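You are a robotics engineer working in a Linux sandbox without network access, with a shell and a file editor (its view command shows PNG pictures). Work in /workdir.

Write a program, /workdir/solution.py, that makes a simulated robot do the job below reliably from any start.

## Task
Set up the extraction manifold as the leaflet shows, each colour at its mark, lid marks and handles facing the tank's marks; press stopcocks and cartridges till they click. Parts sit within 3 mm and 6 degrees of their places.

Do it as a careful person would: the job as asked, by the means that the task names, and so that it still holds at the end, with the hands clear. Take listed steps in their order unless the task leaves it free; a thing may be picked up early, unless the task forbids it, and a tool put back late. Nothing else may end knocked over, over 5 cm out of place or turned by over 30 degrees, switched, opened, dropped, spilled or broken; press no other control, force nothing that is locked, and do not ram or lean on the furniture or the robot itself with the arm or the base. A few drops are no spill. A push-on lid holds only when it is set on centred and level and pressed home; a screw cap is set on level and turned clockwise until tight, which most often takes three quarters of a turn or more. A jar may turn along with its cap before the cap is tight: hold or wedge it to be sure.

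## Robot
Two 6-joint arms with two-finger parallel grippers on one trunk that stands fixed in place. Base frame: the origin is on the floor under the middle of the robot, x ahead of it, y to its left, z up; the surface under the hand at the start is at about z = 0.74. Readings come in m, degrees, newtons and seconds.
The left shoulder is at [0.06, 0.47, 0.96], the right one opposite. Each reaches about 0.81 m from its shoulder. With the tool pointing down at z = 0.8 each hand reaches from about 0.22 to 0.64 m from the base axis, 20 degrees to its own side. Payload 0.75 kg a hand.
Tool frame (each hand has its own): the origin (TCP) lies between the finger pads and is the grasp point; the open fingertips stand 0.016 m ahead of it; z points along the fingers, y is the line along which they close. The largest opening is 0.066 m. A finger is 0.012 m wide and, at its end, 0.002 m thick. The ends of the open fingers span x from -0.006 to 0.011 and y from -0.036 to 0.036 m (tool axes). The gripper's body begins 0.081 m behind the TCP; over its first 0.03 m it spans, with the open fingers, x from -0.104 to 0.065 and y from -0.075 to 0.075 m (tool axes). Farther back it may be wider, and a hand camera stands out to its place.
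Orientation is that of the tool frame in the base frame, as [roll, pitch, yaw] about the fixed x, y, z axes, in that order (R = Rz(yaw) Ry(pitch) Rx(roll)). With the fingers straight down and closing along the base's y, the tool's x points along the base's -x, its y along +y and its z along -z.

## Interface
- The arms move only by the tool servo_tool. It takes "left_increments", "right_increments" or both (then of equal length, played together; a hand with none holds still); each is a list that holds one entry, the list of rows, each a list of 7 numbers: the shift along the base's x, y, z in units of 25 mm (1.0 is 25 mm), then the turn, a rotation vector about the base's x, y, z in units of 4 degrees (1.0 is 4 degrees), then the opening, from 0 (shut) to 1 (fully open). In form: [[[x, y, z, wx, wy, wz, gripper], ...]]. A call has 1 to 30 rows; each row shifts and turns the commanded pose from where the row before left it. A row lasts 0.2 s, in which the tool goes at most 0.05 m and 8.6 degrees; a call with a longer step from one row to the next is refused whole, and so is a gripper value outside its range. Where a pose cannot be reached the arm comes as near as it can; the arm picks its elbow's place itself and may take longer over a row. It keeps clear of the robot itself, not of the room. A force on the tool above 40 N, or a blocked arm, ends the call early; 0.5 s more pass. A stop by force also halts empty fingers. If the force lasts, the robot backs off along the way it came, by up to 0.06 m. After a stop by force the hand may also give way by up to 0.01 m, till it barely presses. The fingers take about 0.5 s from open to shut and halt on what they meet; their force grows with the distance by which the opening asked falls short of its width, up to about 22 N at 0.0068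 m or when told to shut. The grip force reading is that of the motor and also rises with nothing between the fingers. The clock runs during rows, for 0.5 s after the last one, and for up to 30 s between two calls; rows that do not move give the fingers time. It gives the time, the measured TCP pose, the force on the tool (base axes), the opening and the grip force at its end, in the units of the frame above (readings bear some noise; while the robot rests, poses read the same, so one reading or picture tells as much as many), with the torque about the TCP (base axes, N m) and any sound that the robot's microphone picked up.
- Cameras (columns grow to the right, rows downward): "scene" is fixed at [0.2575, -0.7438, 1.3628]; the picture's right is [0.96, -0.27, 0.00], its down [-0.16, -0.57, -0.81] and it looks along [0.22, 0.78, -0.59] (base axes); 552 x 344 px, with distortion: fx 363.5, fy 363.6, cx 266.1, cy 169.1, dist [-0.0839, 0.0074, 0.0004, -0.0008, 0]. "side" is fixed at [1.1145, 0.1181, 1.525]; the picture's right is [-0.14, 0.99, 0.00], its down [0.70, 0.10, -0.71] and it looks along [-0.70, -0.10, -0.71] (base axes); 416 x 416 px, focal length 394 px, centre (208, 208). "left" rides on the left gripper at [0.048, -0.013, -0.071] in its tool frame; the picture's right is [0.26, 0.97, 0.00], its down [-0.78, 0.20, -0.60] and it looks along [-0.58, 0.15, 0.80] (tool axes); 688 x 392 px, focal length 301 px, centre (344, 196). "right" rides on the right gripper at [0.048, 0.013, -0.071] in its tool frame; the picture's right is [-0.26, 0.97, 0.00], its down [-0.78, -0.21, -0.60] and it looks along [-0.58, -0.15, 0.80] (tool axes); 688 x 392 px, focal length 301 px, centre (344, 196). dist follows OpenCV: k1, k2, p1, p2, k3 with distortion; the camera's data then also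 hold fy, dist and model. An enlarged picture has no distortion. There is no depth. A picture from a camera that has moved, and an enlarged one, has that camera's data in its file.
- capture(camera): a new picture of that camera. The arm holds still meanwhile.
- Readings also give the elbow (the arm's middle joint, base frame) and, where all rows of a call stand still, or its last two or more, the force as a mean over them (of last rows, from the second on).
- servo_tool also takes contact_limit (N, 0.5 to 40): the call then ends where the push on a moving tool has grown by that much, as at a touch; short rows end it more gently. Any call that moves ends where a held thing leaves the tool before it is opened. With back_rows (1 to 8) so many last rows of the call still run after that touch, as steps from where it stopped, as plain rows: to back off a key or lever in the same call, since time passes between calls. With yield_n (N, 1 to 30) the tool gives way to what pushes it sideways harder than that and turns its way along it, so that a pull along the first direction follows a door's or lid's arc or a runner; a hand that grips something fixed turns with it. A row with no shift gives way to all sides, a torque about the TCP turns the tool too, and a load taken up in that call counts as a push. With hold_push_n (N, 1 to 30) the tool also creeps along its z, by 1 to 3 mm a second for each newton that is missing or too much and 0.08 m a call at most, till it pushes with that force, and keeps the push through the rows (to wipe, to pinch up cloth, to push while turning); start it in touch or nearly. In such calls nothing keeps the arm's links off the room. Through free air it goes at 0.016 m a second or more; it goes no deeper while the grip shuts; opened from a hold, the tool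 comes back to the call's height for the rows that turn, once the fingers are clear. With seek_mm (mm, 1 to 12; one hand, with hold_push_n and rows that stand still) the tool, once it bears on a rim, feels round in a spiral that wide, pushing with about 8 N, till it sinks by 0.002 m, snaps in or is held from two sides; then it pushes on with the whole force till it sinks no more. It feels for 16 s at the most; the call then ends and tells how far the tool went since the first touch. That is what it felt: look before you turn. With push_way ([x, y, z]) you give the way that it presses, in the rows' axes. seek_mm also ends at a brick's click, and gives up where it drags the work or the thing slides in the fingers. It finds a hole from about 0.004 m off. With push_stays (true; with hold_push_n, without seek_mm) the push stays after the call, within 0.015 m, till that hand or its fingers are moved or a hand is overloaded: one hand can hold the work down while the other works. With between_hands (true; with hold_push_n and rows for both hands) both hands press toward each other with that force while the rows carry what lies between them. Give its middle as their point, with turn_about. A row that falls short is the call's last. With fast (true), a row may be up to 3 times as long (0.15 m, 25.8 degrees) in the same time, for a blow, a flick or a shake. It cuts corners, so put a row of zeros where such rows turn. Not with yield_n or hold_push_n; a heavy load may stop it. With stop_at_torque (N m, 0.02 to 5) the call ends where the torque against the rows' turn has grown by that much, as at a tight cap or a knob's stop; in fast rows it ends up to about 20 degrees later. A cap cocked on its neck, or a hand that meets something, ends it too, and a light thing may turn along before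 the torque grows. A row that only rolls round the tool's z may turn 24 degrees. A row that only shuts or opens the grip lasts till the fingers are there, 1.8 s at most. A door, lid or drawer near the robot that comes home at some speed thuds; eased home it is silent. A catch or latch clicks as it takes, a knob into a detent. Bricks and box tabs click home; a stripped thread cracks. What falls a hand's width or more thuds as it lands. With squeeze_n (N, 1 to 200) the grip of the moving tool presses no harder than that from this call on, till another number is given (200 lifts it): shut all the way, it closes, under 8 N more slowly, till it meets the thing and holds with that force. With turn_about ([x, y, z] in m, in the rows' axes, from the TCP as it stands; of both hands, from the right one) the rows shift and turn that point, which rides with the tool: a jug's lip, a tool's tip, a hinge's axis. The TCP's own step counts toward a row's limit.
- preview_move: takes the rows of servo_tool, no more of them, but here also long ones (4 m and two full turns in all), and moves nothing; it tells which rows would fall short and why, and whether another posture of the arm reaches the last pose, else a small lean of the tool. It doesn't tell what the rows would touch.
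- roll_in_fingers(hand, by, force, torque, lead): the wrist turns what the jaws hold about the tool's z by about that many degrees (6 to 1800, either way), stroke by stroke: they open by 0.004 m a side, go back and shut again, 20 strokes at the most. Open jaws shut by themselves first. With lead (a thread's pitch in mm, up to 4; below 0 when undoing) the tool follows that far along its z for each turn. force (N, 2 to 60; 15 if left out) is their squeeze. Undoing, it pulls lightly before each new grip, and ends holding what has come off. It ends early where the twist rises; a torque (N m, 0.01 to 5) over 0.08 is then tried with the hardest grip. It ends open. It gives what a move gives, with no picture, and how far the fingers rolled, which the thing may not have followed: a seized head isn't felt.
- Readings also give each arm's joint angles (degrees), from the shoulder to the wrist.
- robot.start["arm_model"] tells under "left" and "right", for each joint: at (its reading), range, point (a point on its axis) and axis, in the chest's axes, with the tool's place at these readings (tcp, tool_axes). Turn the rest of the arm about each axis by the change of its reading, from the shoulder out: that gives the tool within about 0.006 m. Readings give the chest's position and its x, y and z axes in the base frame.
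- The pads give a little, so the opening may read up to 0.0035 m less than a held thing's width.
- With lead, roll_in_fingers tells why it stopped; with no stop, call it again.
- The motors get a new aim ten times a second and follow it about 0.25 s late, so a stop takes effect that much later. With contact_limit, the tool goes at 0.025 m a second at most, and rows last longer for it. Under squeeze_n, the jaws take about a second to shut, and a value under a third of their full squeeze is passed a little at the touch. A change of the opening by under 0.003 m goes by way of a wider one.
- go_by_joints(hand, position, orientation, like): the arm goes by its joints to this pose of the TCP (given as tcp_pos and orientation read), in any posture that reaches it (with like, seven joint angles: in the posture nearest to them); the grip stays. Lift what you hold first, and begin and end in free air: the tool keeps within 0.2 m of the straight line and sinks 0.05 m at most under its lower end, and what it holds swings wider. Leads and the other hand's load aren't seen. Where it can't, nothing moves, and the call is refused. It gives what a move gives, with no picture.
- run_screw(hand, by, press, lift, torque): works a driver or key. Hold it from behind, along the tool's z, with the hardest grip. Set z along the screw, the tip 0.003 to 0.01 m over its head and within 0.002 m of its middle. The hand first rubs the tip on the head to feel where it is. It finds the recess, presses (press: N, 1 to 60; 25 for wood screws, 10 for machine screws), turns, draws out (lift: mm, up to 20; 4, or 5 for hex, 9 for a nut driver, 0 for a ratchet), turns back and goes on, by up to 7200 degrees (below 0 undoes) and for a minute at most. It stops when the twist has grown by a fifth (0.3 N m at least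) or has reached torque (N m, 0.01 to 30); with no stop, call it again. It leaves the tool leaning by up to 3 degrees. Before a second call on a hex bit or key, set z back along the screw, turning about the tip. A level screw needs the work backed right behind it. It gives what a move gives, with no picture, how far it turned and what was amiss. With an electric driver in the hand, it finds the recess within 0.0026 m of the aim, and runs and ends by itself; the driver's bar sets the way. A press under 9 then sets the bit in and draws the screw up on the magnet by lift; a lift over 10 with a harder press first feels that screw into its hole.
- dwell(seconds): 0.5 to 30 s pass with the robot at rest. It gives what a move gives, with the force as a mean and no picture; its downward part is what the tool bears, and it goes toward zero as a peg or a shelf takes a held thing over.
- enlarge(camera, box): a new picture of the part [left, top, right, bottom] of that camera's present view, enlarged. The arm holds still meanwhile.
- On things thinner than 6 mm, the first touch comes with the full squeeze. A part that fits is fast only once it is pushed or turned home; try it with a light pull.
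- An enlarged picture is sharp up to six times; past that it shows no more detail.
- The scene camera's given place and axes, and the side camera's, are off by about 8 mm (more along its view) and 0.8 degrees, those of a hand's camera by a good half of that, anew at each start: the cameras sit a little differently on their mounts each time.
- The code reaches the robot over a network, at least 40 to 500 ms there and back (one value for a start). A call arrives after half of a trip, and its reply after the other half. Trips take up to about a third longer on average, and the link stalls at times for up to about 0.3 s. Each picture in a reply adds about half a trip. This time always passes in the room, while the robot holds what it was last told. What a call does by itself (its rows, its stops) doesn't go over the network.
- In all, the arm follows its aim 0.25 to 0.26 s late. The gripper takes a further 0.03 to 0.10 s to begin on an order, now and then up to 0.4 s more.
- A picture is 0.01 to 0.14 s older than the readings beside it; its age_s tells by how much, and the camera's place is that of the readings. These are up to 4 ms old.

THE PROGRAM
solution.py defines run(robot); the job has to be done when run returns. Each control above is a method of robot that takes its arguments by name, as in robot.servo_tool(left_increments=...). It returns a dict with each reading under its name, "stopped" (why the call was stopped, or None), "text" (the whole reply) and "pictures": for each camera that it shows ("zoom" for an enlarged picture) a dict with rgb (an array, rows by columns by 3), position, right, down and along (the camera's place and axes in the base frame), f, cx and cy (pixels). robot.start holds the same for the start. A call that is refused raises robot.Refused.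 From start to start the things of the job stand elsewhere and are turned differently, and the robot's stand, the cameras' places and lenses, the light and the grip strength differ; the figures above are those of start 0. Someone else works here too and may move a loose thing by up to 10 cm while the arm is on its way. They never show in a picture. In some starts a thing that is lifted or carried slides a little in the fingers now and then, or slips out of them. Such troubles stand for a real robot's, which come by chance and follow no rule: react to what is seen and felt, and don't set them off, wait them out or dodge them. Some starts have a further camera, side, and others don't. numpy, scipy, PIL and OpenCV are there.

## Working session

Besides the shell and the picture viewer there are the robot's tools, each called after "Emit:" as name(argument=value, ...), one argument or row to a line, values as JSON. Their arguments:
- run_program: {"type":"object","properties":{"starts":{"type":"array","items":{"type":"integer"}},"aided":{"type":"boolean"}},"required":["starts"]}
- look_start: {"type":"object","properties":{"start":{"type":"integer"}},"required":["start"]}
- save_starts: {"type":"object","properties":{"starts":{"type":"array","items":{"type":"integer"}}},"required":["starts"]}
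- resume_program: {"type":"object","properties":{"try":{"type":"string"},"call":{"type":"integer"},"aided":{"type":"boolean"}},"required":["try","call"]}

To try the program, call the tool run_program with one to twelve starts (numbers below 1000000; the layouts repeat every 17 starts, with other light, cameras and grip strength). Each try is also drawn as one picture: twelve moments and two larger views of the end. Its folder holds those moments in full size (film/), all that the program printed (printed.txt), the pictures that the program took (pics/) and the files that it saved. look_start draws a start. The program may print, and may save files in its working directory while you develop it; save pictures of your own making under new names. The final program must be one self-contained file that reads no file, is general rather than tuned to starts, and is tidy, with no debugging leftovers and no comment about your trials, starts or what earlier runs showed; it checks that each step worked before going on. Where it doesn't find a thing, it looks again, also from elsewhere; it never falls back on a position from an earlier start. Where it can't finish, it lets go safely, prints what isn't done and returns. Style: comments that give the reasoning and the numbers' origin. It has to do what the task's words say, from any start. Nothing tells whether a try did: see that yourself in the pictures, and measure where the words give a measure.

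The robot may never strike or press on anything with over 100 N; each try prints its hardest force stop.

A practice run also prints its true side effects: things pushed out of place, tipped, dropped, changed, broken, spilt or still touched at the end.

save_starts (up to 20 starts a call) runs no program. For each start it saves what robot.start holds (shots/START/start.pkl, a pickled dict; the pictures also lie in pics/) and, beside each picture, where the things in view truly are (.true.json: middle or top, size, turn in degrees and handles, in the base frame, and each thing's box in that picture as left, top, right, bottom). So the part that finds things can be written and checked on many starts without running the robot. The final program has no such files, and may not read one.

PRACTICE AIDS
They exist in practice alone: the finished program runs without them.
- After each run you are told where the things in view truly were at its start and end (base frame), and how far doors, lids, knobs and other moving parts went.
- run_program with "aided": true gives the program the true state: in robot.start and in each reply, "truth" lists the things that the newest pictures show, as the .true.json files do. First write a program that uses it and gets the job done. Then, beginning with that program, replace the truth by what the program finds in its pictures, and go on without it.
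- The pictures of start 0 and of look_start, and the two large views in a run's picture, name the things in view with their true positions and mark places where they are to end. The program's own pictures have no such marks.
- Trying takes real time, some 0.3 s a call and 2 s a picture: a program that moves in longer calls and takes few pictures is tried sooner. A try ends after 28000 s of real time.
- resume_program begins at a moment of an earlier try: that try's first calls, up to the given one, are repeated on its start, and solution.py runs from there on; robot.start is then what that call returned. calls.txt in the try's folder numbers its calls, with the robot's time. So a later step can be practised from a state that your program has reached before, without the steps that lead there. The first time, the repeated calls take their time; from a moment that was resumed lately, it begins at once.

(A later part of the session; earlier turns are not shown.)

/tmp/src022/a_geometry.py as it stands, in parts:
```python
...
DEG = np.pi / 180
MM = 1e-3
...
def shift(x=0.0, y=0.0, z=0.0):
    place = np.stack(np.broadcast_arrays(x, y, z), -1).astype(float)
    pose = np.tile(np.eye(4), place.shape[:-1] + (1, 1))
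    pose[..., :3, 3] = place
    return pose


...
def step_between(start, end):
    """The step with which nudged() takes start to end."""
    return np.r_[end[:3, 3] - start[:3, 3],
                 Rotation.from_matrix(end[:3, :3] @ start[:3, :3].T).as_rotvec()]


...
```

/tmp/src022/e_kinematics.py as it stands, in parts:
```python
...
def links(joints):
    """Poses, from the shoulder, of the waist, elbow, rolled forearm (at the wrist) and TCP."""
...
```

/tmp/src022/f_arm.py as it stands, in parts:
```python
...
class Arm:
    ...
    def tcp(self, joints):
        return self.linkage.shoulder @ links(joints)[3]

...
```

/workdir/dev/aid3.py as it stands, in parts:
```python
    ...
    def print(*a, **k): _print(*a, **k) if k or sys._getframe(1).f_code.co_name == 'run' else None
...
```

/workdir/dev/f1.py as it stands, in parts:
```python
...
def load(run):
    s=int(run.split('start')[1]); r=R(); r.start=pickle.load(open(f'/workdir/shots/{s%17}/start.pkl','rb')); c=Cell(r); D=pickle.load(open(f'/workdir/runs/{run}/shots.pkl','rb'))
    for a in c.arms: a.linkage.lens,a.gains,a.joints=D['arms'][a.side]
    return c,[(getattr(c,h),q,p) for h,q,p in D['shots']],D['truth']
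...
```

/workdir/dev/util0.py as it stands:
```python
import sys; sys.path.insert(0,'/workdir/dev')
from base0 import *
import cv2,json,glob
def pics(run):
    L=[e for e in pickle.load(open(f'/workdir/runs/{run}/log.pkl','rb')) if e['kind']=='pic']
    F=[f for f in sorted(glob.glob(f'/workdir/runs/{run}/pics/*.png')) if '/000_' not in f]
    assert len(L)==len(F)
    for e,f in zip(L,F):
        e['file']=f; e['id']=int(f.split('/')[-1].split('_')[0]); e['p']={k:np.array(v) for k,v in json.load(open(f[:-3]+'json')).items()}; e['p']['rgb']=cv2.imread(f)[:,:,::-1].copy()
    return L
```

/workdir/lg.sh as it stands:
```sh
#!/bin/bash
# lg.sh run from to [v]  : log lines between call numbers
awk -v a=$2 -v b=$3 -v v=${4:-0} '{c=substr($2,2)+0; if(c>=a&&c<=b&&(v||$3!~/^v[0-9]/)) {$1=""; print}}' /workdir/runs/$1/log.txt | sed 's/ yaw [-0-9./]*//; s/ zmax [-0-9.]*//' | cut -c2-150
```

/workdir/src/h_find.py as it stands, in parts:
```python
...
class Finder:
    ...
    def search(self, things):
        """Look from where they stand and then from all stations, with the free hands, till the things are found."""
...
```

View /tmp/a.png

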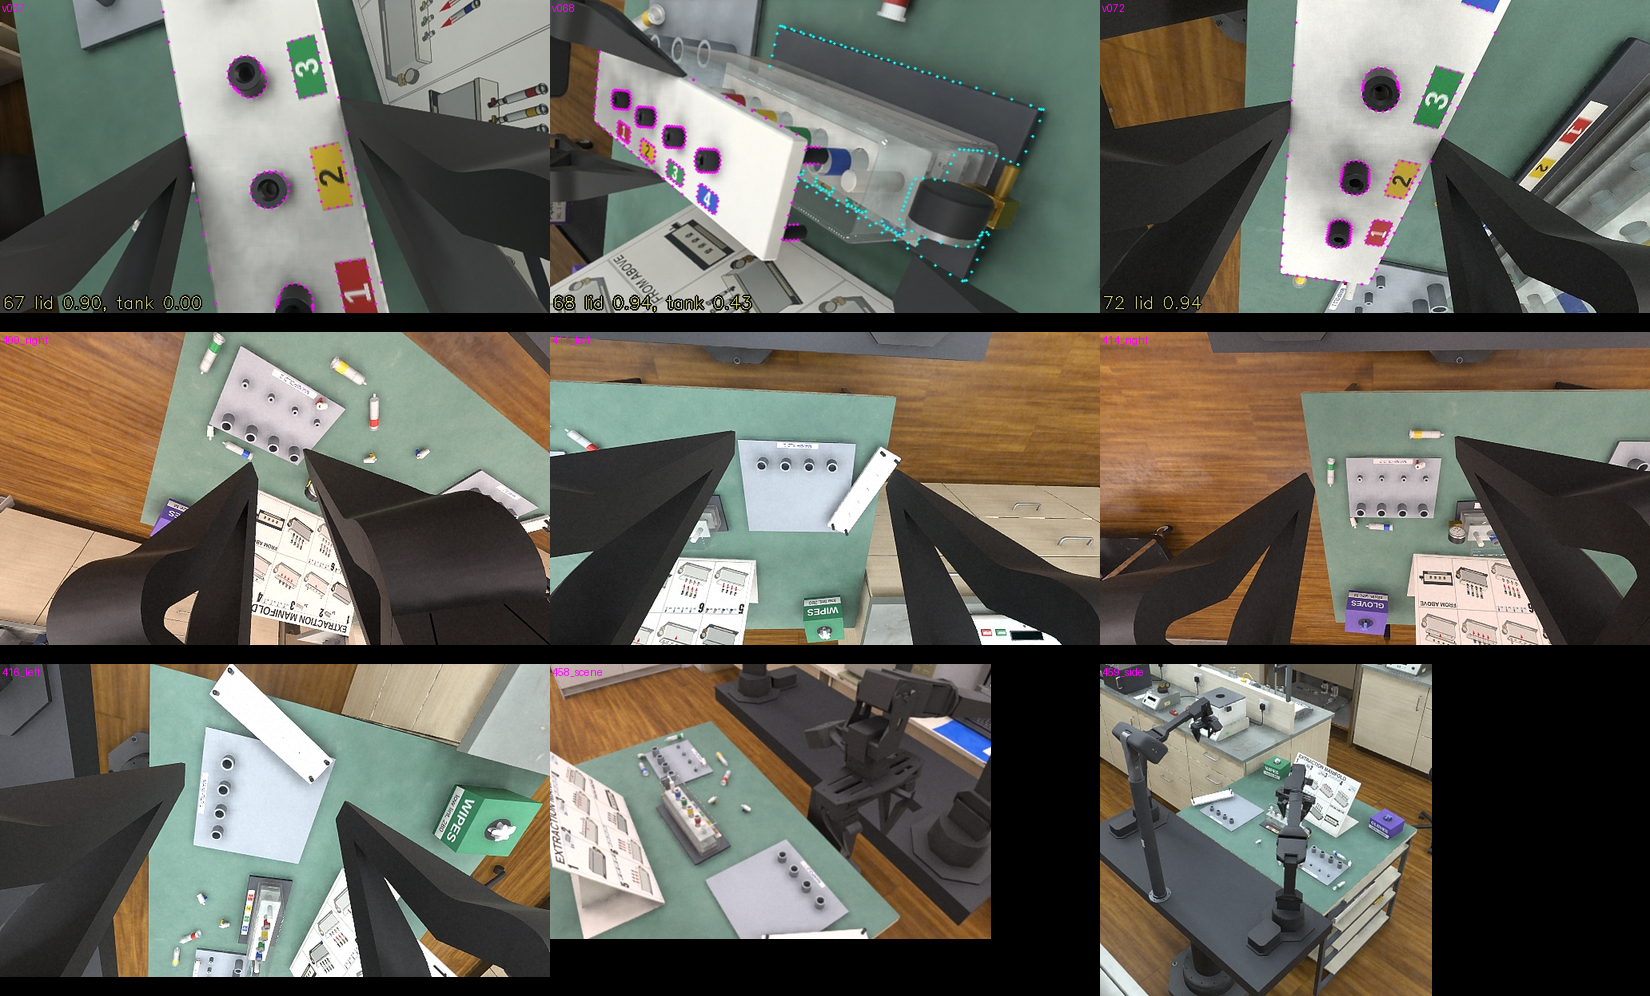

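```bash
cd /workdir; for a in "022_start11 762 800" "022_start12 760 802" "022_start5 795 832"; do echo "== $a"; ./lg.sh $a | cut -c1-130| grep -v "settle\|ease \|vantage" | head -34; done
```

```text
== 022_start11 762 800
c766 MEASURE True off [-0.1 2.7 10.9] ang [0.1 0. 0.2] truly [-1.9 0.1 11.3] tilt 0
c778 TEXT ['heard: pop'] None
c778 eased [1. -0.8 0.9]
c780 MEASURE True off [-0.7 -0.4 8.6] ang [0.8 -0.8 -0.9] truly [-0.9 0. 11.3] tilt 2
c782 TAP True off [0.2 0.7 4.9] ang [-3.9 1.3 2.1] truly [-1.2 0.7 4.6] tilt 4
c782 TROUBLE the green stopcock has come out
c783 grip left 65.5 65.5 [-0.2 0.3 -1.1]
c784 grip right 0.0 14.4 [-0.7 -3.3 -2.7]
c786 TROUBLE None
c787 grip left 65.5 65.5 [0. -0. 0.1]
c788 grip right 0.0 14.4 [-0.2 -3. -0.5]
c795 TEXT ['heard: thud, thud'] None
c795 grip right 25.4 25.6 [-0.1 1.6 0.5]
c797 LOSE green cartridge sight_lying
c798 grip left 65.5 65.5 [0.1 -0.2 -0.9]
c799 grip right 25.6 25.6 [-1.1 -1. 0.4]
c799 RESULT green cartridge False truly [18.7 -329.9 -911.7] tilt 88 cpu 9
c799 INSTALL green stopcock
c799 PLAN green stopcock 0.4L(0,z23 l45)
== 022_start12 760 802
c761 MEASURE True off [0.6 0.6 11.2] ang [-0.2 0.2 0.5] truly [1. -0.5 11.3] tilt 0
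c765 eased [0.2 0.1 -1. ]
c767 MEASURE True off [1.6 -0.1 8.2] ang [0.6 -0.3 0.2] truly [-0.2 -1.1 8.3] tilt 1
c768 TEXT ['heard: pop'] None
c775 eased [0.1 0.2 -0.4]
c777 MEASURE True off [1.8 0.3 9.5] ang [0.5 0.1 0.3] truly [-0.2 -1.1 9.3] tilt 1
c782 eased [-0.4 -0.1 1.4]
c784 MEASURE True off [0.9 -0.2 10.7] ang [0.4 0.1 0.2] truly [-0.9 0.1 10.3] tilt 1
c786 TAP False off [0.2 -0.1 -0.1] ang [0. 0. -2.5] truly [2.5 -5.6 7.6] tilt 30
c786 TROUBLE the yellow stopcock has come out
c787 grip left 65.9 65.9 [0.3 0.4 -0.9]
c788 grip right 0.0 14.6 [-1.5 -0. -0.4]
c790 TROUBLE None
c791 grip left 65.9 65.9 [0. 0. 0.]
c792 grip right 0.0 14.6 [-1. -0.2 0.6]
c795 TEXT ['heard: thud'] None
c798 TEXT ['heard: thud, thud'] None
c798 grip right 25.6 25.9 [-0.2 -0.3 -0. ]
c800 LOSE yellow cartridge sight_lying
c801 grip left 65.9 65.9 [-0.1 -0.2 -1. ]
c802 grip right 25.9 25.9 [0.2 -1.1 -0.5]
c802 RESULT yellow cartridge False truly [-439.3 279.5 -911.7] tilt 88 cpu 12
c802 INSTALL yellow stopcock
== 022_start5 795 832
c798 eased [-0.3 0.5 0.6]
c800 MEASURE True off [-1.3 1.2 10.1] ang [1.1 -0.9 0.9] truly [-0.9 -1.3 10.3] tilt 2
c801 TEXT ['heard: pop'] None
c802 eased [-0.1 0.1 0.9]
c804 MEASURE True off [-1.1 0.6 9.4] ang [0.5 -0.4 0.2] truly [0.2 -0.5 11.3] tilt 2
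c813 eased [1.3 -0.9 -0.9]
c815 MEASURE True off [2. -0. 8.7] ang [0.9 -0.8 0.7] truly [0.6 1.5 9.3] tilt 1
c817 TAP False off [-0.2 0.1 0. ] ang [0. 0. -0.2] truly [0.6 11.2 3.6] tilt 40
c817 TROUBLE the green stopcock has come out
c818 grip left 65.9 65.9 [-0.5 0.2 -0.6]
c819 grip right 0.0 14.4 [0.1 -0.5 -1.1]
c821 TROUBLE None
c822 grip left 65.9 65.9 [0. 0. 0.1]
c823 grip right 0.0 14.4 [0.3 -0.6 0.2]
c830 grip right 25.4 25.5 [1.1 -0.2 0.6]
c832 RESULT green cartridge False truly [391.2 34.1 -171.7] tilt 88 cpu 11
c832 INSTALL green stopcock
```

```bash
cd /workdir; ./lg.sh 022_start3 785 1144 | cut -c1-120| grep -v "settle\|ease\|vantage\|PLAN" | sed 's/ang \[[^]]*\]//; s/MEASURE True off/M/; s/TAP True off/T/' | awk '{printf "%s; ", $0} END {print ""}' | sed 's/ ; /; /g' | fold -w 4000 | head -c 9000
```

```text
c786 M [-0.7 1.9 11. ]  truly [-1.9 -1. 11.3] tilt 0; c797 M [0.1 1.4 11.7]  truly [-0.9 -0.9 11.3] tilt 1; c801 M [-1.5 1.5 9.9]  truly [-0.8 -1.9 9.3] tilt 1; c802 touch off [0.2 0.1 4. ]; c802 bear 2; c803 bear 4; c804 bear 7; c805 TEXT ['heard: snap'] None; c805 bear 2.5; c806 TEXT ['heard: pop'] None; c806 pressed 0 off [-1.2 -2.4 -1.2]; c808 M [-0.8 -0.1 0.4]  truly [0.1 -0.9 0.3] tilt 2; c809 TEXT ['heard: snap'] None; c809 grip right 25.6 25.6 [0.4 -1.7 -0.9]; c811 T [0.7 -0.5 -0.5]  truly [0.3 -0.2 0.6] tilt 0; c814 M [-0.3 0.1 0.3]  truly [0.1 0.1 0.3] tilt 1; c814 RESULT blue cartridge True truly [0.1 0.1 0.3] tilt 1 cpu 14; c814 INSTALL red cartridge; c825 grip right 0.0 14.6 [-0.3 -0.3 -0.5]; c834 M [2.4 -1.2 52.7]  truly [1.8 3. 53.2] tilt 1; c837 M [1.5 2. 12.2]  truly [-2.1 0.7 12.3] tilt 1; c843 M [0.3 0.5 9.6]  truly [-0.1 -0.1 10.3] tilt 0; c844 touch off [0.3 -0.4 5.3]; c844 bear 2; c845 bear 4; c846 bear 7; c847 TEXT ['heard: snap']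 None; c847 bear 2.5; c848 TEXT ['heard: pop'] None; c848 pressed 0 off [-0.4 -1.5 -1. ]; c850 M [0. -0. -0.2]  truly [0.9 -0.1 0.3] tilt 1; c851 grip right 25.6 25.6 [-0.4 -1.4 -3.1]; c853 T [0.3 -0. 0.3]  truly [0.1 -0.5 0.6] tilt 0; c856 grip right 0.0 14.6 [-0.1 -0.3 0.6]; c857 touch off [0.3 0.4 0.4]; c857 bear 2; c858 bear 4; c859 bear 7; c860 bear 11; c861 bear 16; c862 bear 2.5; c863 pressed 0 off [0. 0.1 -0.6]; c864 grip right 25.6 25.6 [0.4 -0.2 -1.8]; c866 T [0.2 -0.1 0.2]  truly [0.1 -0.5 0.6] tilt 0; c869 grip right 0.0 14.6 [0.2 -0.2 0.2]; c870 touch off [-0. 0. -0.1]; c870 bear 2; c871 bear 4; c872 bear 7; c873 bear 11; c874 bear 16; c875 bear 2.5; c876 pressed 0 off [0.7 -0.6 -1. ]; c877 grip right 25.4 25.4 [0.1 0.2 -1.5]; c879 T [0.3 -0. 0.3]  truly [0.1 -0.5 0.6] tilt 0; c883 grip right 0.0 14.6 [0.4 -0.5 0.2]; c884 touch off [-0. -0.8 -0.1]; c884 bear 2; c885 bear 4; c886 bear 7; c887 bear 11; c888 bear 16; c889 TEXT [] stopped in row 4 (right hand): the held thing left the tool; the commanded pose is now the measured one; c889 TROUBLE the right arm was stopped: stopped in row 4 (right hand): the held thing left the tool; the commanded pose; c890 grip left 66.0 66.1 [0.3 1.3 -0.3]; c891 grip right 0.0 0.0 [0.1 0.1 0.2]; c892 grip right 11.0 11.0 [-0. 0.1 -0.8]; c903 TEXT ['heard: pop'] None; c903 grip left 0.0 12.1 [3. 2.4 1.3]; c904 touch off [-5.9 1.5 -20.7]; c904 bear 2; c905 TEXT ['heard: snap'] None; c905 bear 4; c906 bear 7; c907 bear 11; c908 bear 16; c909 bear 2.5; c910 pressed 0 off [-6.1 2.2 -22.5]; c911 grip left 21.8 21.8 [1.7 1.5 -0. ]; c913 T [0.5 -0.2 -0.7]  truly [-0.9 0.5 0.6] tilt 0; c916 M [-0.2 0.1 0.2]  truly [-0.1 0.9 0.3] tilt 1; c916 RESULT red cartridge True truly [-0.1 0.9 0.3] tilt 1 cpu 17; c916 INSTALL blue cartridge; c926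 grip right 0.0 14.4 [0.3 -0.4 0.3]; c927 touch off [0.5 -1.1 0. ]; c927 bear 2; c928 bear 4; c929 bear 7; c930 bear 11; c931 bear 16; c932 bear 2.5; c933 pressed 0 off [0.4 -0.8 -0.1]; c934 grip right 25.2 25.4 [-0.1 -0.5 -0.6]; c936 T [-0.1 -0.1 0.3]  truly [-0.7 -0.3 0.6] tilt 0; c938 grip right 0.0 14.6 [0.4 -0.2 0.2]; c939 touch off [-0.3 0.1 -0.1]; c939 bear 2; c940 bear 4; c941 bear 7; c942 bear 11; c943 bear 16; c944 bear 2.5; c945 pressed 0 off [0.7 -0.5 -0.3]; c946 grip right 25.2 25.4 [-0.3 0.5 0. ]; c948 T [0.1 -0.1 0.2]  truly [0.3 -0.2 0.6] tilt 0; c951 grip right 0.0 14.4 [-0.7 -0.8 -0.6]; c952 touch off [0.1 0.8 0. ]; c952 bear 2; c953 bear 4; c954 bear 7; c955 bear 11; c956 bear 16; c957 bear 2.5; c958 pressed 0 off [0.7 0.5 -0.4]; c959 grip right 25.4 25.4 [-0.5 -0.9 -0.6]; c961 T [0.1 -0.1 0.2]  truly [-0.7 -1.3 0.6] tilt 0; c962 grip right 0.0 14.6 [-1.3 -0.7 -1.9]; c963 touch off [0.5 -0.5 0. ]; c963 bear 2; c964 bear 4; c965 bear 7; c966 bear 11; c967 bear 16; c968 bear 2.5; c969 pressed 0 off [0.5 -0.1 -0.3]; c970 grip right 25.6 25.6 [-1.6 0.3 -1. ]; c972 T [0. -0.1 0.3]  truly [-0.7 -1.3 0.6] tilt 0; c973 grip right 0.0 14.6 [-0.3 -0.9 -1.3]; c974 touch off [-1.1 1.1 0. ]; c974 bear 2; c9
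75 bear 4; c976 bear 7; c977 bear 11; c978 bear 16; c979 bear 2.5; c980 pressed 0 off [-0.8 1.1 -0.3]; c981 grip right 25.6 25.6 [-1.3 0.2 -0.6]; c983 T [0.1 0. 0.3]  truly [-0.7 -0.3 0.6] tilt 0; c984 grip right 0.0 14.6 [-0.3 -1.1 -1.4]; c985 touch off [-0.8 0.4 -0. ]; c985 bear 2; c986 bear 4; c987 bear 7; c988 bear 11; c989 bear 16; c990 bear 2.5; c991 TEXT ['heard: pop'] None; c991 pressed 1 off [0.8 1. -0.5]; c992 TEXT ['heard: snap'] None; c992 grip right 25.6 25.6 [-0.2 -1.8 -1.1]; c994 T [0.1 0. 0.3]  truly [-0.7 -0.3 0.6] tilt 0; c997 M [-0.2 -0.2 0. ]  truly [-0.9 0.1 0.3] tilt 1; c997 RESULT blue cartridge True truly [-0.9 0.1 0.3] tilt 1 cpu 9; c997 INSTALL green cartridge; c1004 grip right 0.0 14.2 [0.1 -0.2 0.1]; c1005 touch off [-0. -0. 0.]; c1005 bear 2; c1006 bear 4; c1007 bear 7; c1008 bear 11; c1009 bear 16; c1010 bear 2.5; c1011 pressed 0 off [0.5 0.1 -0.4]; c1012 grip right 25.2 25.4 [0.1 0.7 -0.3]; c1014 T [-0.4 0.1 0.4]  truly [-0.8 0.6 0.6] tilt 0; c1017 grip right 0.0 14.6 [0.2 -0.2 0.2]; c1018 touch off [0.1 0.7 0.2]; c1018 bear 2; c1019 bear 4; c1020 bear 7; c1021 bear 11; c1022 bear 16; c1023 bear 2.5; c1024 pressed 0 off [-0.5 0.6 -0.2]; c1025 grip right 25.6 25.6 [-0.4 0.1 -0.4]; c1027 T [-0. -0.1 0.5]  truly [-0.8 -0.3 0.6] tilt 0; c1028 grip right 0.0 14.6 [-0.8 -0.1 -1.5]; c1029 touch off [0.1 -0.5 -0. ]; c1029 bear 2; c1030 bear 4; c1031 bear 7; c1032 bear 11; c1033 bear 16; c1034 bear 2.5; c1035 pressed 0 off [-0.6 -0.9 0.1]; c1036 grip right 25.6 25.6 [-0.1 -0. -0.2]; c1038 T [-0.1 -0. 0.2]  truly [-0.8 -0.3 0.6] tilt 0; c1041 M [-0.1 -0.1 0.2]  truly [0. 0. 0.3] tilt 0; c1041 RESULT green cartridge True truly [0. 0. 0.3] tilt 0 cpu 6; c1041 INSTALL yellow cartridge; c1051 grip left 0.0 14.6 [0.1 0. 0.2]; c1052 touch off [0. 0.6 -0. ];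 c1052 bear 2; c1053 bear 4; c1054 bear 7; c1055 bear 11; c1056 bear 16; c1057 bear 2.5; c1058 pressed 0 off [0.9 -0.3 -0.4]; c1059 grip left 25.6 25.6 [-1.1 1.1 -2.6]; c1061 T [-0. 0.1 0.3]  truly [0.2 -0.4 0.6] tilt 0; c1064 M [-0.2 -0.1 -0.3]  truly [-0. -0. 0.3] tilt 0; c1064 RESULT yellow cartridge True truly [-0. -0. 0.3] tilt 0 cpu 5; c1064 INSTALL blue cartridge; c1076 grip right 0.0 14.6 [0.4 0. 0.3]; c1077 touch off [0. -0. 0.]; c1077 bear 2; c1078 bear 4; c1079 bear 7; c1080 bear 11; c1081 bear 16; c1082 bear 2.5; c1083 pressed 0 off [1.2 -0.5 0. ]; c1084 grip right 25.6 25.6 [-0. -1.2 -1.2]; c1086 T [-0.1 -0.2 0.2]  truly [-0.7 -0.3 0.6] tilt 0; c1089 grip right 0.0 14.4 [0.1 -0.1 0.1]; c1090 touch off [0.4 -0. -0. ]; c1090 bear 2; c1091 bear 4; c1092 bear 7; c1093 bear 11; c1094 bear 16; c1095 bear 2.5; c1096 pressed 0 off [0.9 -0. -0.2]; c1097 grip right 25.4 25.4 [-0.8 -1.1 -1. ]; c1099 T [-0.1 -0.3 0.1]  truly [-0.7 -0.3 0.6] tilt 0; c1102 grip right 0.0 14.4 [0.6 -0.6 0.2]; c1103 touch off [0.6 0.8 -0.1]; c1103 bear 2; c1104 bear 4; c1105 bear 7; c1106 bear 11; c1107 bear 16; c1108 bear 2.5; c1109 pressed 0 off [1.5 1.3 -2.1]; c1110 grip right 25.6 25.6 [-1. -1.6 -2.3]; c1112 T [-0.1 -0.2 0.1]  truly [-0.7 -1.3 0.6] tilt 0; c1115 TEXT ['heard: pop'] None; c1115 grip right 0.0 14.6 [1.1 1. 1.7]; c1116 touch off [1. 0.8 0.2]; c1116 bear 2; c1117 TEXT ['heard: snap'] None; c1117 bear 4; c1118 bear 7; c1119 bear 11; c1120 bear 16; c1121 bear 2.5; c1122 TEXT ['heard: pop'] None; c1122 pressed 1 off [2.5 1. -1.7]; c1123 grip right 25.6 25.6 [-0.2 0.4 -0.3]; c1125 T [0.1 -0.7 -0.2]  truly [0.3 -0.2 0.6] tilt 0; c1129 grip right 0.0 14.2 [1. 1.4 1.6]; c1130 touch off [0.1 1.1 0.4]; c1130 bear 2; c1131 TEXT ['heard: snap'] None; c1131 bear 4; c1132 bear 7; c1133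 bear 11; c1134 bear 16; c1135 bear 2.5; c1136 TEXT ['heard: pop'] None; c1136 pressed 1 off [1.2 0.7 -2.2]; c1137 TEXT ['heard: snap'] None; c1137 grip right 25.2 25.4 [-0.6 0.1 -0.4]; c1139 T [-0.1 -0. 0.7]  truly [0.3 -0.2 0.6] tilt 0; c1142 M [-0.4 -0.2 -0.2]  truly [-1. 1.1 0.3] tilt 3; c1142 RESULT blue cartridge True truly [-1. 1.1 0.3] tilt 3 cpu 8; c1142 INSTALL green cartridge; c1144 E
ND rack truly [1.9 -0.8 0.4] tilt 0; c1144 END lid truly [0.8 1.2 0.5] tilt 0; c1144 END red tube truly [0.9 0.9 0. ] tilt 0; c1144 END yellow tube truly [-0. -0. 0.] tilt 0; c1144 END green tube truly [1. 0.1 0. ] tilt 0; c1144 END blue tube truly [0.1 -0.9 0. ] tilt 0; c1144 END red stopcock truly [0.1 -0.5 0.6] tilt 0; c1144 END yellow stopcock truly [0.2 -0.4 0.6] tilt 0; c1144 END green stopcock truly [-0.8 -0.3 0.6] tilt 0; c1144 END blue stopcock truly [0.3 -0.2 0.6] tilt 0; c1144 END red cartridge truly [-0.1 -0.1 0.3] tilt 0; c1144 END yellow cartridge truly [-0. -0. 0.3] tilt 0; c1144 END green cartridge truly [0.1 -1. 0.3] tilt 0; c1144 END blue cartridge truly [-1. 1.1 0.3] tilt 3; 
```

```bash
cd /workdir; cat > pr.py <<'E'
import sys,glob,re
for d in sorted(glob.glob(f'/workdir/runs/{sys.argv[1]}_start*'),key=lambda d:int(d.split('start')[1])):
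    if len(sys.argv)>2 and d.split('start')[1] not in sys.argv[2:]: continue
    cur=None
    for l in open(d+'/log.txt'):
        w=l.split()
        if len(w)<3: continue
        if w[2]=='INSTALL': cur=''.join(x[0] for x in w[3:]) if w[-1] in('stopcock','cartridge') else None; o=[]; on=False; last=''
        if not cur: continue
        if w[2]=='vantage': on=True
        if not on: continue
        if w[2]=='MEASURE': last=l
        if w[2]=='eased': o.append('e')
        if w[2]=='touch':
            m=re.search(r'off \[(\S+) (\S+).*?truly \[(\S+) +(\S+)',last); o.append('['+('%.1f,%.1f/%.0f,%.0f'%tuple(map(float,m.groups())) if m else '')+']'); last=''
        if w[2]=='bear': o.append(w[3])
        if w[2]=='grip': o.append('O' if float(w[4])>0 else 'G')
        if w[2]=='TAP': o.append('T%.0f'%float(re.search(r'ang \[\S+ +\S+ +([-0-9.]+)',l).group(1))+('/'+w[-1] if w[-2]=='yaw' else ''))
        if w[2]=='TEXT': o.append(','.join(re.findall('snap|pop|thud|left the tool|force',l)).upper())
        if w[2]=='RESULT': print(d.split('start')[1],cur,' '.join(o)[:330])
E
python3 pr.py 022
```

```text
1 rs e [0.2,0.5/-1,0] 2 SNAP O T0/0
1 ys e [-0.8,0.3/-0,-1] 2 4 SNAP 2.5 POP O T2/2 SNAP G POP [-0.5,0.2/-0,0] 2 SNAP O T0/0
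1 gs e e [-0.1,-0.2/0,-1] 2 SNAP O T2/2
1 bs e [0.3,-0.2/-0,0] 2 SNAP O T-1/-1
1 rc e e e [2.0,0.6/1,2] 2 4 7 SNAP 2.5 O T1/0
1 yc e e e [1.6,0.9/-0,2] 2 4 7 SNAP 2.5 O T-0/0
1 gc e e e [1.6,0.5/-0,2] 2 4 7 SNAP 2.5 O T2/2
1 bc e e e [0.5,-0.0/-0,1] 2 4 7 SNAP 2.5 O T-1/-1
2 rs e [0.6,-0.2/-1,-1] 2 4 7 SNAP 2.5 O T0/1
2 ys e [-0.2,-0.1/0,-1] 2 SNAP O T0/0
2 gs e [-0.2,-0.2/0,0] 2 4 7 SNAP 2.5 O T-0/0
3 rs e e [-0.1,-0.3/-1,-1] 2 4 SNAP 2.5 O T-2/-2
3 ys e e [0.1,-0.7/-0,-0] 2 SNAP O T0/0
3 gs e e [-0.5,0.4/-1,-0] 2 SNAP O T1/-1 POP
3 bs e [0.2,-0.3/-0,-0] 2 SNAP 4 7 11 16 2.5 O T-2/-2
3 yc e T0/0 [0.5,0.7/-0,-0] 2 4 7 SNAP 11 16 2.5 O T0/0
3 gc e T-4/-4 SNAP [0.2,-0.7/1,0] 2 4 7 SNAP 2.5 O T-4/-4
3 bc e e e [-1.5,1.5/-1,-2] 2 4 7 SNAP 2.5 POP SNAP O T-3/-3
3 rc e [0.3,0.5/-0,-0] 2 4 7 SNAP 2.5 POP O T-2/-2 G [0.0,-0.0/1,-0] 2 4 7 11 16 2.5 O T-2/-2 G [] 2 4 7 11 16 2.5 O T-2/-2 G [] 2 4 7 11 16 LEFT THE TOOL O G O POP G [] 2 SNAP 4 7 11 16 2.5 O T-0/0
3 bc [] 2 4 7 11 16 2.5 O T-5/-6 G [] 2 4 7 11 16 2.5 O T-5/-6 G [] 2 4 7 11 16 2.5 O T-5/-6 G [] 2 4 7 11 16 2.5 O T-6/-6 G [] 2 4 7 11 16 2.5 O T-6/-6 G [] 2 4 7 11 16 2.5 POP SNAP O T-5/-5
3 gc [] 2 4 7 11 16 2.5 O T-4/-4 G [] 2 4 7 11 16 2.5 O T-4/-4 G [] 2 4 7 11 16 2.5 O T-4/-4
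3 yc [] 2 4 7 11 16 2.5 O T1/0
3 bc [] 2 4 7 11 16 2.5 O T-5/-5 G [] 2 4 7 11 16 2.5 O T-6/-5 G [] 2 4 7 11 16 2.5 O T-5/-5 POP G [] 2 SNAP 4 7 11 16 2.5 POP O T0/1 G [] 2 SNAP 4 7 11 16 2.5 POP SNAP O T0/1
5 rs e [-0.4,-0.5/0,-1] 2 SNAP O T0/1
5 ys e [0.3,-0.8/3,0] 2 SNAP O T0/55
5 gs e e [0.2,-0.8/1,0] 2 4 7 11 SNAP 2.5 O T-1/0
5 bs e e e [1.0,-0.7/-0,1] 2 4 SNAP 2.5 O T-2/-2
5 rc e [0.6,-0.6/0,1] 2 4 SNAP 2.5 O T1/0
5 yc THUD,LEFT THE TOOL O G O G O O O O O O O O O O O O O
5 gc e POP e e T-0/2 O G O G O
5 gs e e [0.3,0.5/-0,0] 2 SNAP O T2/2
5 bc e [-0.4,0.4/-0,-0] 2 4 7 SNAP 2.5 O T-0/-2
8 rs e e [0.4,0.1/0,0] 2 SNAP O T1/1
8 ys e e e [-0.9,0.2/-1,-1] 2 SNAP O T2/1
8 gs e [0.8,0.1/0,1] 2 SNAP O T-0/-1
8 bs e [0.7,-0.2/0,0] 2 4 SNAP 2.5 O T1/1
8 rc e e [-0.3,0.1/-0,0] 2 4 7 SNAP 2.5 O T1/1
8 yc e e e [-0.7,-0.4/0,-1] 2 4 7 SNAP 2.5 O T1/1
8 gc e e e [-1.6,1.8/-4,1] 2 4 7 11 16 2.5 e e e [-2.0,2.8/-4,2] 2 4 7 11 16 2.5 e e e [-2.9,0.5/-3,-1] 2 4 7 11 SNAP 2.5 O T-1/-1
8 bc e e e [-2.3,1.4/-3,-1] 2 4 7 SNAP 2.5 O T1/1
11 rs e [-0.8,0.0/-1,-1] 2 4 SNAP 2.5 O T-1/0
11 ys e [0.3,0.6/-0,-0] 2 4 7 SNAP 2.5 O T-0/0
11 gs e [-0.2,-0.2/1,-0] 2 SNAP O T-0/0
11 bs e [-0.6,-0.3/-0,-2] 2 SNAP O T1/1
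11 rc e [-0.1,0.4/-0,-1] 2 4 7 SNAP 2.5 O T-1/0
11 yc e [-0.6,-0.0/-0,-1] 2 4 7 11 SNAP 2.5 O T0/-1
11 gc POP e T2/-1 O G O G THUD,THUD O O O
12 rs e [0.8,-0.2/0,-0] 2 SNAP O T1/1
12 ys e e e [1.2,1.3/2,-2] 2 4 7 11 16 2.5 e e e [-0.7,0.5/1,0] 2 4 7 11 SNAP 2.5 O T-2/-3
12 gs e SNAP [0.4,-0.5/-0,-0] 2 O T-0/0
12 bs e e e [1.7,0.6/-1,-1] 2 4 SNAP 2.5 O T1/1
12 rc e e e [1.5,0.3/0,-0] 2 4 7 SNAP 2.5 O T1/1
12 yc e POP e e T-2/-3 O G O G THUD THUD,THUD O O O
```

```bash
cd /workdir; grep -n "INSTALL green cart\|INSTALL blue cart" runs/022_start8/log.txt; grep -n "INSTALL red cart" runs/022_start1/log.txt;  ./lg.sh 022_start8 750 830 | cut -c1-120| grep -v "vantage\|PLAN\|bear" | sed 's/ang \[[^]]*\]//; s/MEASURE True off/M/; s/TAP True off/T/' | awk '{printf "%s; ", $0} END {print ""}'; echo;  ./lg.sh 022_start1 545 575 | cut -c1-120| grep -v "vantage\|PLAN\|bear" | sed 's/ang \[[^]]*\]//; s/MEASURE True off/M/; s/TAP True off/T/' | awk '{printf "%s; ", $0} END {print ""}'
```

```text
1199:1275s c730 INSTALL green cartridge
1515:1514s c862 INSTALL blue cartridge
917:1013s c526 INSTALL red cartridge
c751 M [-2.3 2. 13.9]  truly [-5.1 0.3 15.3] tilt 2; c752 settle right 1 [0.1 -0.6 -0.3 0.2 0.1 0.2]; c752 ease [0. -0.5 -0.3]; c755 eased [-0.3 0.1 0.2]; c757 M [-1.8 1.7 12. ]  truly [-4.2 0.7 13.3] tilt 2; c757 ease [-1.8 1.7 2.3]; c764 eased [-0.2 0.6 0.4]; c766 M [-1.3 2.1 12.3]  truly [-4.2 0.7 13.3] tilt 2; c766 ease [-1.3 2.1 2.6]; c769 eased [-0.5 0.2 0.2]; c771 M [-1.6 1.8 11.7]  truly [-4.2 0.7 12.3] tilt 2; c772 touch off [0.1 1.2 3.6] ; c778 pressed 0 off [-0.7 2.1 3.9] ; c780 M [-2.8 2.5 5.6]  truly [-6.1 -0. 7.2] tilt 3; c781 settle right 1 [1.5 -0.2 0.8 -0. -0.5 -0.3]; c783 M [-0.2 1.5 15.2]  truly [-2.9 0.1 15.2] tilt 3; c784 settle right 1 [0.7 -0.3 0.7 0.2 -0.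 -0.2]; c784 ease [0.2 -1.5 0.7]; c793 eased [-0.2 0.3 -0. ]; c795 M [-1.9 2.8 12. ]  truly [-3.3 1.1 11.3] tilt 2; c795 ease [-2.4 1.4 2.3]; c801 eased [-0.2 0.5 1. ]; c803 M [-0.1 3.1 12.2]  truly [-2.7 2.4 12.3] tilt 2; c803 ease [-0.6 1.8 2.5]; c806 eased [-0.2 -0.2 1.5]; c808 M [-2. 2.8 14.1]  truly [-3.6 2. 13.3] tilt 2; c809 touch off [0.8 2.4 5.1] ; c815 pressed 0 off [0.2 3.5 5.1] ; c817 M [2.6 4.5 4.8]  truly [-3.1 3.3 6.3] tilt 3; c818 settle right 1 [1.3 0.3 -3.3 -0. -0. -0.2]; c820 M [-2.5 1.9 12.3]  truly [-4.2 0.7 12.3] tilt 2; c822 settle right 2 [-0.1 -1.2 -0.4 0.1 0.1 -0.1]; c822 ease [0.4 0.2 -0.4]; 

c546 M [0.9 2.5 11.6]  truly [-2.1 2. 12.3] tilt 0; c547 settle right 1 [-0.6 0.7 1.4 0.2 -0.2 0. ]; c547 ease [-0.5 0.8 1.4]; c552 eased [0.3 -0.3 -0.4]; c554 M [2.4 0.2 10.4]  truly [1. 2.3 10.3] tilt 1; c554 ease [2.3 0.2 0.7]; c556 eased [-0.3 -0.3 -1.3]; c558 M [1.9 0.5 9.9]  truly [1. 2.3 10.3] tilt 1; c558 ease [1.8 0.5 0.2]; c561 eased [-0. -0.3 -0.1]; c563 M [2. 0.6 10.6]  truly [1. 2.3 11.3] tilt 1; c564 touch off [0.5 0.1 3.6] ; c567 TEXT ['heard: snap'] None; c568 pressed -1 off [-0.8 -1. -1.8] ; c569 grip right 25.6 25.4 [-0.2 -0.1 -0.2]; c571 T [0.1 0.1 0.5]  truly [0.6 -0.1 0.6] tilt 0; c574 M [0.1 -0.1 -0.1]  truly [0.8 1.4 0.3] tilt 1; c574 RESULT red cartridge True truly [0.8 1.4 0.3] tilt 1 cpu 10; c574 INSTALL yellow cartridge; 
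```

```bash
cd /workdir/dev; cat > mv.py <<'E'
from v1 import *
def moves(run):
    f=open(f'/workdir/runs/{run}/moves.pkl','rb'); M=[]
    while True:
        try: M.append(pickle.load(f))
        except Exception: return M
if __name__=='__main__':
    a,b=map(int,sys.argv[2:4]); ref=None
    for m in moves(sys.argv[1]):
        if a<=m['call']<=b:
            S=shift(.06,-.47 if m['side']=='right' else .47,.96); tcp=lambda q:S@links(q)[3]
            if ref is None: ref=tcp(m['q']); q=m['q']; print(q/DEG)
            print(m['call'],m['side'][0],len(m['aims']),'q0',(m['q0']-q)/DEG,'q',(m['q']-q)/DEG,'p0',np.round(step_between(ref,tcp(m['q0']))[:3]/MM,1),'p',np.round(step_between(ref,tcp(m['q']))[:3]/MM,1),'aim',np.round(step_between(ref,m['aims'][-1])[:3]/MM,1))
E
python3 mv.py 022_start8 752 773 | sed 's/  */ /g; s/\[ /[/g'
```

```text
[23.92 34.78 112.2 117.12 74.56 -153.4 ]
752 r 4 q0 [0.54 -1.12 0.47 0.2 -0.99 0.63] q [0. 0. 0. 0. 0. 0.] p0 [-2.3 2.7 4.6] p [0. 0. 0.] aim [2.5 1.2 12.5]
753 r 11 q0 [0. 0. 0. 0. 0. 0.] q [0. -0.78 0.17 0.11 -0.44 0.16] p0 [0. 0. 0.] p [0.8 -0.2 4.7] aim [2.8 0.9 12.5]
754 r 11 q0 [0. -0.78 0.17 0.11 -0.44 0.16] q [0.19 -0.82 0.23 0.22 -0.44 0.02] p0 [0.8 -0.2 4.7] p [-0.3 0.9 4.9] aim [1.7 1.5 12.5]
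755 r 3 q0 [0.19 -0.82 0.23 0.22 -0.44 0.02] q [0.18 -0.17 0.3 0.51 -0.1 -0.66] p0 [-0.3 0.9 4.9] p [-0.6 0.5 0.5] aim [1.7 1.5 7.9]
758 r 11 q0 [0.43 -0.6 0.32 0.34 -0.49 -0.31] q [0.56 -0.08 0.39 0.61 -0.3 -0.49] p0 [-1.8 2.2 2.6] p [-2.7 2.7 -1.1] aim [3.3 1.6 9.2]
759 r 11 q0 [0.56 -0.08 0.39 0.61 -0.3 -0.49] q [-0.14 -0.03 -0.13 -0.23 -0.12 0.04] p0 [-2.7 2.7 -1.1] p [0.9 -0.6 0.1] aim [6.2 -0.5 10.6]
760 r 11 q0 [-0.14 -0.03 -0.13 -0.23 -0.12 0.04] q [0.24 -0.17 0.22 0.27 -0.25 -0.27] p0 [0.9 -0.6 0.1] p [-1.1 1.1 0.1] aim [5.4 0.6 10.8]
761 r 11 q0 [0.24 -0.17 0.22 0.27 -0.25 -0.27] q [-0.03 -0. -0.03 -0.09 -0.1 -0.09] p0 [-1.1 1.1 0.1] p [0.2 -0.1 -0.3] aim [6.7 -0. 11. ]
762 r 11 q0 [-0.03 -0. -0.03 -0.09 -0.1 -0.09] q [0.23 -0.46 0.01 0.04 -0.42 0.22] p0 [0.2 -0.1 -0.3] p [-0.4 1.5 2.6] aim [6.6 0.6 11.6]
763 r 11 q0 [0.23 -0.46 0.01 0.04 -0.42 0.22] q [0.08 -0.34 -0.09 -0.19 -0.3 0.27] p0 [-0.4 1.5 2.6] p [-0. 0.8 2.1] aim [7.2 -0.4 11.6]
764 r 2 q0 [0.08 -0.34 -0.09 -0.19 -0.3 0.27] q [0.12 -0.07 -0.16 -0.07 -0.18 0.09] p0 [-0. 0.8 2.1] p [0. 1.1 0.7] aim [7.2 -0.4 9.9]
767 r 11 q0 [0.36 -0.5 -0.14 -0.26 -0.55 0.36] q [-0.07 -0.08 -0.29 -0.17 -0.15 0.04] p0 [-1.2 2.7 2.8] p [1.4 0.1 1.3] aim [3.9 2.2 9.4]
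768 r 11 q0 [-0.07 -0.08 -0.29 -0.17 -0.15 0.04] q [0.14 -0.18 0.15 0.15 -0.23 -0.16] p0 [1.4 0.1 1.3] p [-0.5 0.6 0.4] aim [2.4 2.7 9.4]
769 r 11 q0 [0.14 -0.18 0.15 0.15 -0.23 -0.16] q [0.11 -0.09 -0.04 -0.09 -0.18 -0.01] p0 [-0.5 0.6 0.4] p [-0.4 0.8 0.3] aim [2.9 2.6 9.4]
772 r 6 q0 [0.34 -0.54 0.04 -0.19 -0.58 0.27] q [0.13 1.58 -0.45 0.71 1.31 -1.71] p0 [-1.6 2.3 2.3] p [-0.1 1.1 -6.2] aim [3.5 1.9 -3.7]
773 r 4 q0 [0.13 1.58 -0.45 0.71 1.31 -1.71] q [0.13 1.56 -0.41 0.81 1.29 -1.97] p0 [-0.1 1.1 -6.2] p [0.1 1. -6.1] aim [1.2 1.8 1.7]
```

```bash
cd /workdir/dev; cat > mv2.py <<'E'
from mv import *
for d in sorted(glob.glob(f'/workdir/runs/{sys.argv[1]}_start*')):
    run=d.split('/')[-1]; last={}; out=[]
    for m in moves(run):
        S=shift(.06,-.47 if m['side']=='right' else .47,.96); tcp=lambda q:S@links(q)[3]
        p=last.get(m['side'])
        if p is not None and np.abs(p['q']-m['q0']).max()>0 and p['load'] and p['load'].split()[-1] in('stopcock','cartridge'):
            dd=step_between(tcp(p['q']),tcp(m['q0']))[:3]/MM
            out.append((p['call'],m['side'][0],len(p['aims']),dd,p['q']/DEG,(m['q0']-p['q'])/DEG))
        last[m['side']]=m
    if not out: continue
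    n=np.array([np.linalg.norm(o[3]) for o in out]); print(run,len(n),np.percentile(n,[25,50,75,90,100]))
    for o in [o for o in out if np.linalg.norm(o[3])>1.5][::3][:8]: print('   ',o[0],o[1],o[2],np.round(o[3],1),np.round(o[4]),o[5])
E
python3 mv2.py 022 | sed 's/  */ /g; s/\[ /[/g'; grep -n JOINT_RANGE ../src/e_kinematics.py | head -2
```

```text
022_start1 42 [0.58 1.26 2.3 2.74 3.96]
 431 r 7 [2.1 0.4 0.5] [42. 24. 121. -67. 33. -78.] [-0.09 0.2 -0.45 0.15 0.21 -0.44]
 552 r 6 [2. 0.7 1.4] [67. 44. 69. -70. 46. -84.] [-0.13 0.25 -0.73 0.35 0.18 -0.7 ]
 587 r 32 [2.3 0.8 3.1] [69. 48. 69. -99. 71. -63.] [-0.2 0.11 -0.73 -0.05 -0.13 -0.5 ]
 604 r 11 [1.9 0.6 1.9] [69. 51. 70. -101. 71. -56.] [-0.17 0.04 -0.45 -0.02 -0.19 -0.45]
 649 r 5 [1.8 0.1 -0.1] [66. 43. 80. -89. 61. 121.] [-0.21 0.06 -0.13 -0.11 -0.32 -0.16]
 690 l 6 [1.5 0.1 0.9] [-64. 54. 48. 59. 60. 95.] [0.13 0.12 -0.37 -0.08 0.02 0.2 ]
022_start11 35 [0.62 0.88 1.47 3.11 3.33]
 552 r 7 [0.7 2.5 0.7] [52. 55. 55. 7. 47. -96.] [0.09 0.46 -1.03 -0.07 0.42 0.19]
 696 r 7 [-1.7 0.8 -0.3] [45. 41. 80. 13. 59. 90.] [0.16 -0.01 0.08 0.11 0.04 0.11]
 778 r 11 [-0.2 3.2 0.3] [49. 65. 39. -90. 13. -89.] [0.17 0.89 -1.75 3.1 0.04 -3.1 ]
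022_start12 44 [1.19 1.35 1.57 1.79 2.4 ]
 518 l 7 [0.6 1.3 0.7] [-66. 62. 49. 75. 81. 68.] [0.11 -0.35 0.58 0.1 -0.16 -0.29]
 537 l 11 [1. 1.4 0.5] [-66. 62. 49. 75. 81. 68.] [0.14 -0.38 0.7 0.18 -0.29 -0.35]
 562 l 11 [0.7 1.5 0.3] [-66. 63. 49. 75. 81. 67.] [0.12 -0.4 0.79 0.17 -0.27 -0.42]
 654 r 36 [1.5 1.3 0.6] [57. 39. 65. -17. 31. 14.] [-0.14 0.16 -0.15 0.34 -0.6 -0.51]
 782 r 11 [1. -0.8 -2. ] [58. 37. 73. -48. 42. 63.] [-0.14 0.16 0.1 -0.1 -0.19 0.03]
022_start2 12 [0.22 0.46 0.71 0.89 1.74]
 439 r 7 [1.7 -0.1 -0.5] [46. 35. 93. 14. 28. -99.] [-0.13 0.22 -0.32 -0.12 0.13 0.02]
022_start3 41 [0.94 1.28 2.01 2.49 3.06]
 338 r 7 [-1.5 -0.6 -0.3] [-9. 26. 109. 31. 33. 71.] [-0.17 -0.11 0.31 0.33 -0.03 -0.51]
 580 l 36 [0. -0.6 2. ] [-55. 59. 46. 89. 27. -88.] [-0.04 0.01 -0.37 -0.63 0.06 0.71]
 737 r 30 [-0.4 -0.4 2.7] [59. 47. 75. -110. 64. 125.] [0.05 -0.34 0.06 0.29 0.02 -0.38]
 775 r 24 [0.1 1.7 2.5] [23. 47. 48. 58. 79. -89.] [0.18 -0.07 -0.37 -0.14 -0.12 0.25]
 795 r 5 [-0.7 1.9 1.2] [23. 49. 52. 58. 75. -95.] [0.24 -0.12 -0.09 -0.19 -0.16 0.25]
 831 r 71 [0.4 1.3 0.8] [61. 57. 60. -118. 60. -54.] [0.03 0.31 -0.65 -0.01 0.01 -0.24]
022_start5 43 [0.68 0.91 1.22 1.72 3.11]
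 466 l 23 [0.4 -0.9 1.5] [-27. 40. 64. -45. 44. 59.] [-0.1 -0.02 -0.2 0.19 -0.11 -0.22]
 896 r 32 [0.1 0.9 3. ] [57. 52. 59. -94. 43. 106.] [0.04 -0.1 -0.31 0.2 -0.02 -0.41]
 920 r 2 [0.4 0.5 1.6] [58. 56. 61. -101. 44. 114.] [0.01 -0. -0.34 0.42 -0. -0.64]
022_start8 52 [1.03 1.57 2.75 2.97 3.66]
 454 r 7 [-1.4 -1.4 0.1] [18. 40. 85. -6. 92. 75.] [-0.13 -0.38 0.66 -0.03 -0.44 0.02]
 493 r 3 [-1.3 -0. -0.8] [55. 32. 73. -13. 74. -82.] [0.21 0.02 0.15 -0.24 0.07 0.26]
 686 r 6 [-1.6 0.7 -0.3] [27. 40. 76. 61. 85. 60.] [0.15 -0.27 0.55 0.1 -0.4 -0.21]
 717 r 2 [-1.5 0.6 -0.3] [27. 39. 77. 61. 85. 59.] [0.13 -0.22 0.48 0.12 -0.32 -0.2 ]
 755 r 3 [-1.2 1.7 2.1] [24. 35. 112. 118. 74. -154.] [0.25 -0.43 0.02 -0.16 -0.39 0.35]
 778 r 4 [-1.1 1.3 2. ] [24. 36. 112. 118. 76. -155.] [0.19 -0.4 0.05 -0.17 -0.32 0.22]
 801 r 11 [-1.1 1.6 2.2] [24. 35. 112. 118. 74. -154.] [0.22 -0.43 -0.03 -0.26 -0.39 0.37]
 818 r 4 [-1. 1.7 2.2] [24. 35. 112. 118. 74. -155.] [0.23 -0.43 -0.01 -0.2 -0.4 0.36]
9:JOINT_RANGE = np.array([[-175, -104, 2, -178, 3, -178], [175, 70, 178, 178, 126, 178]]) * DEG
```

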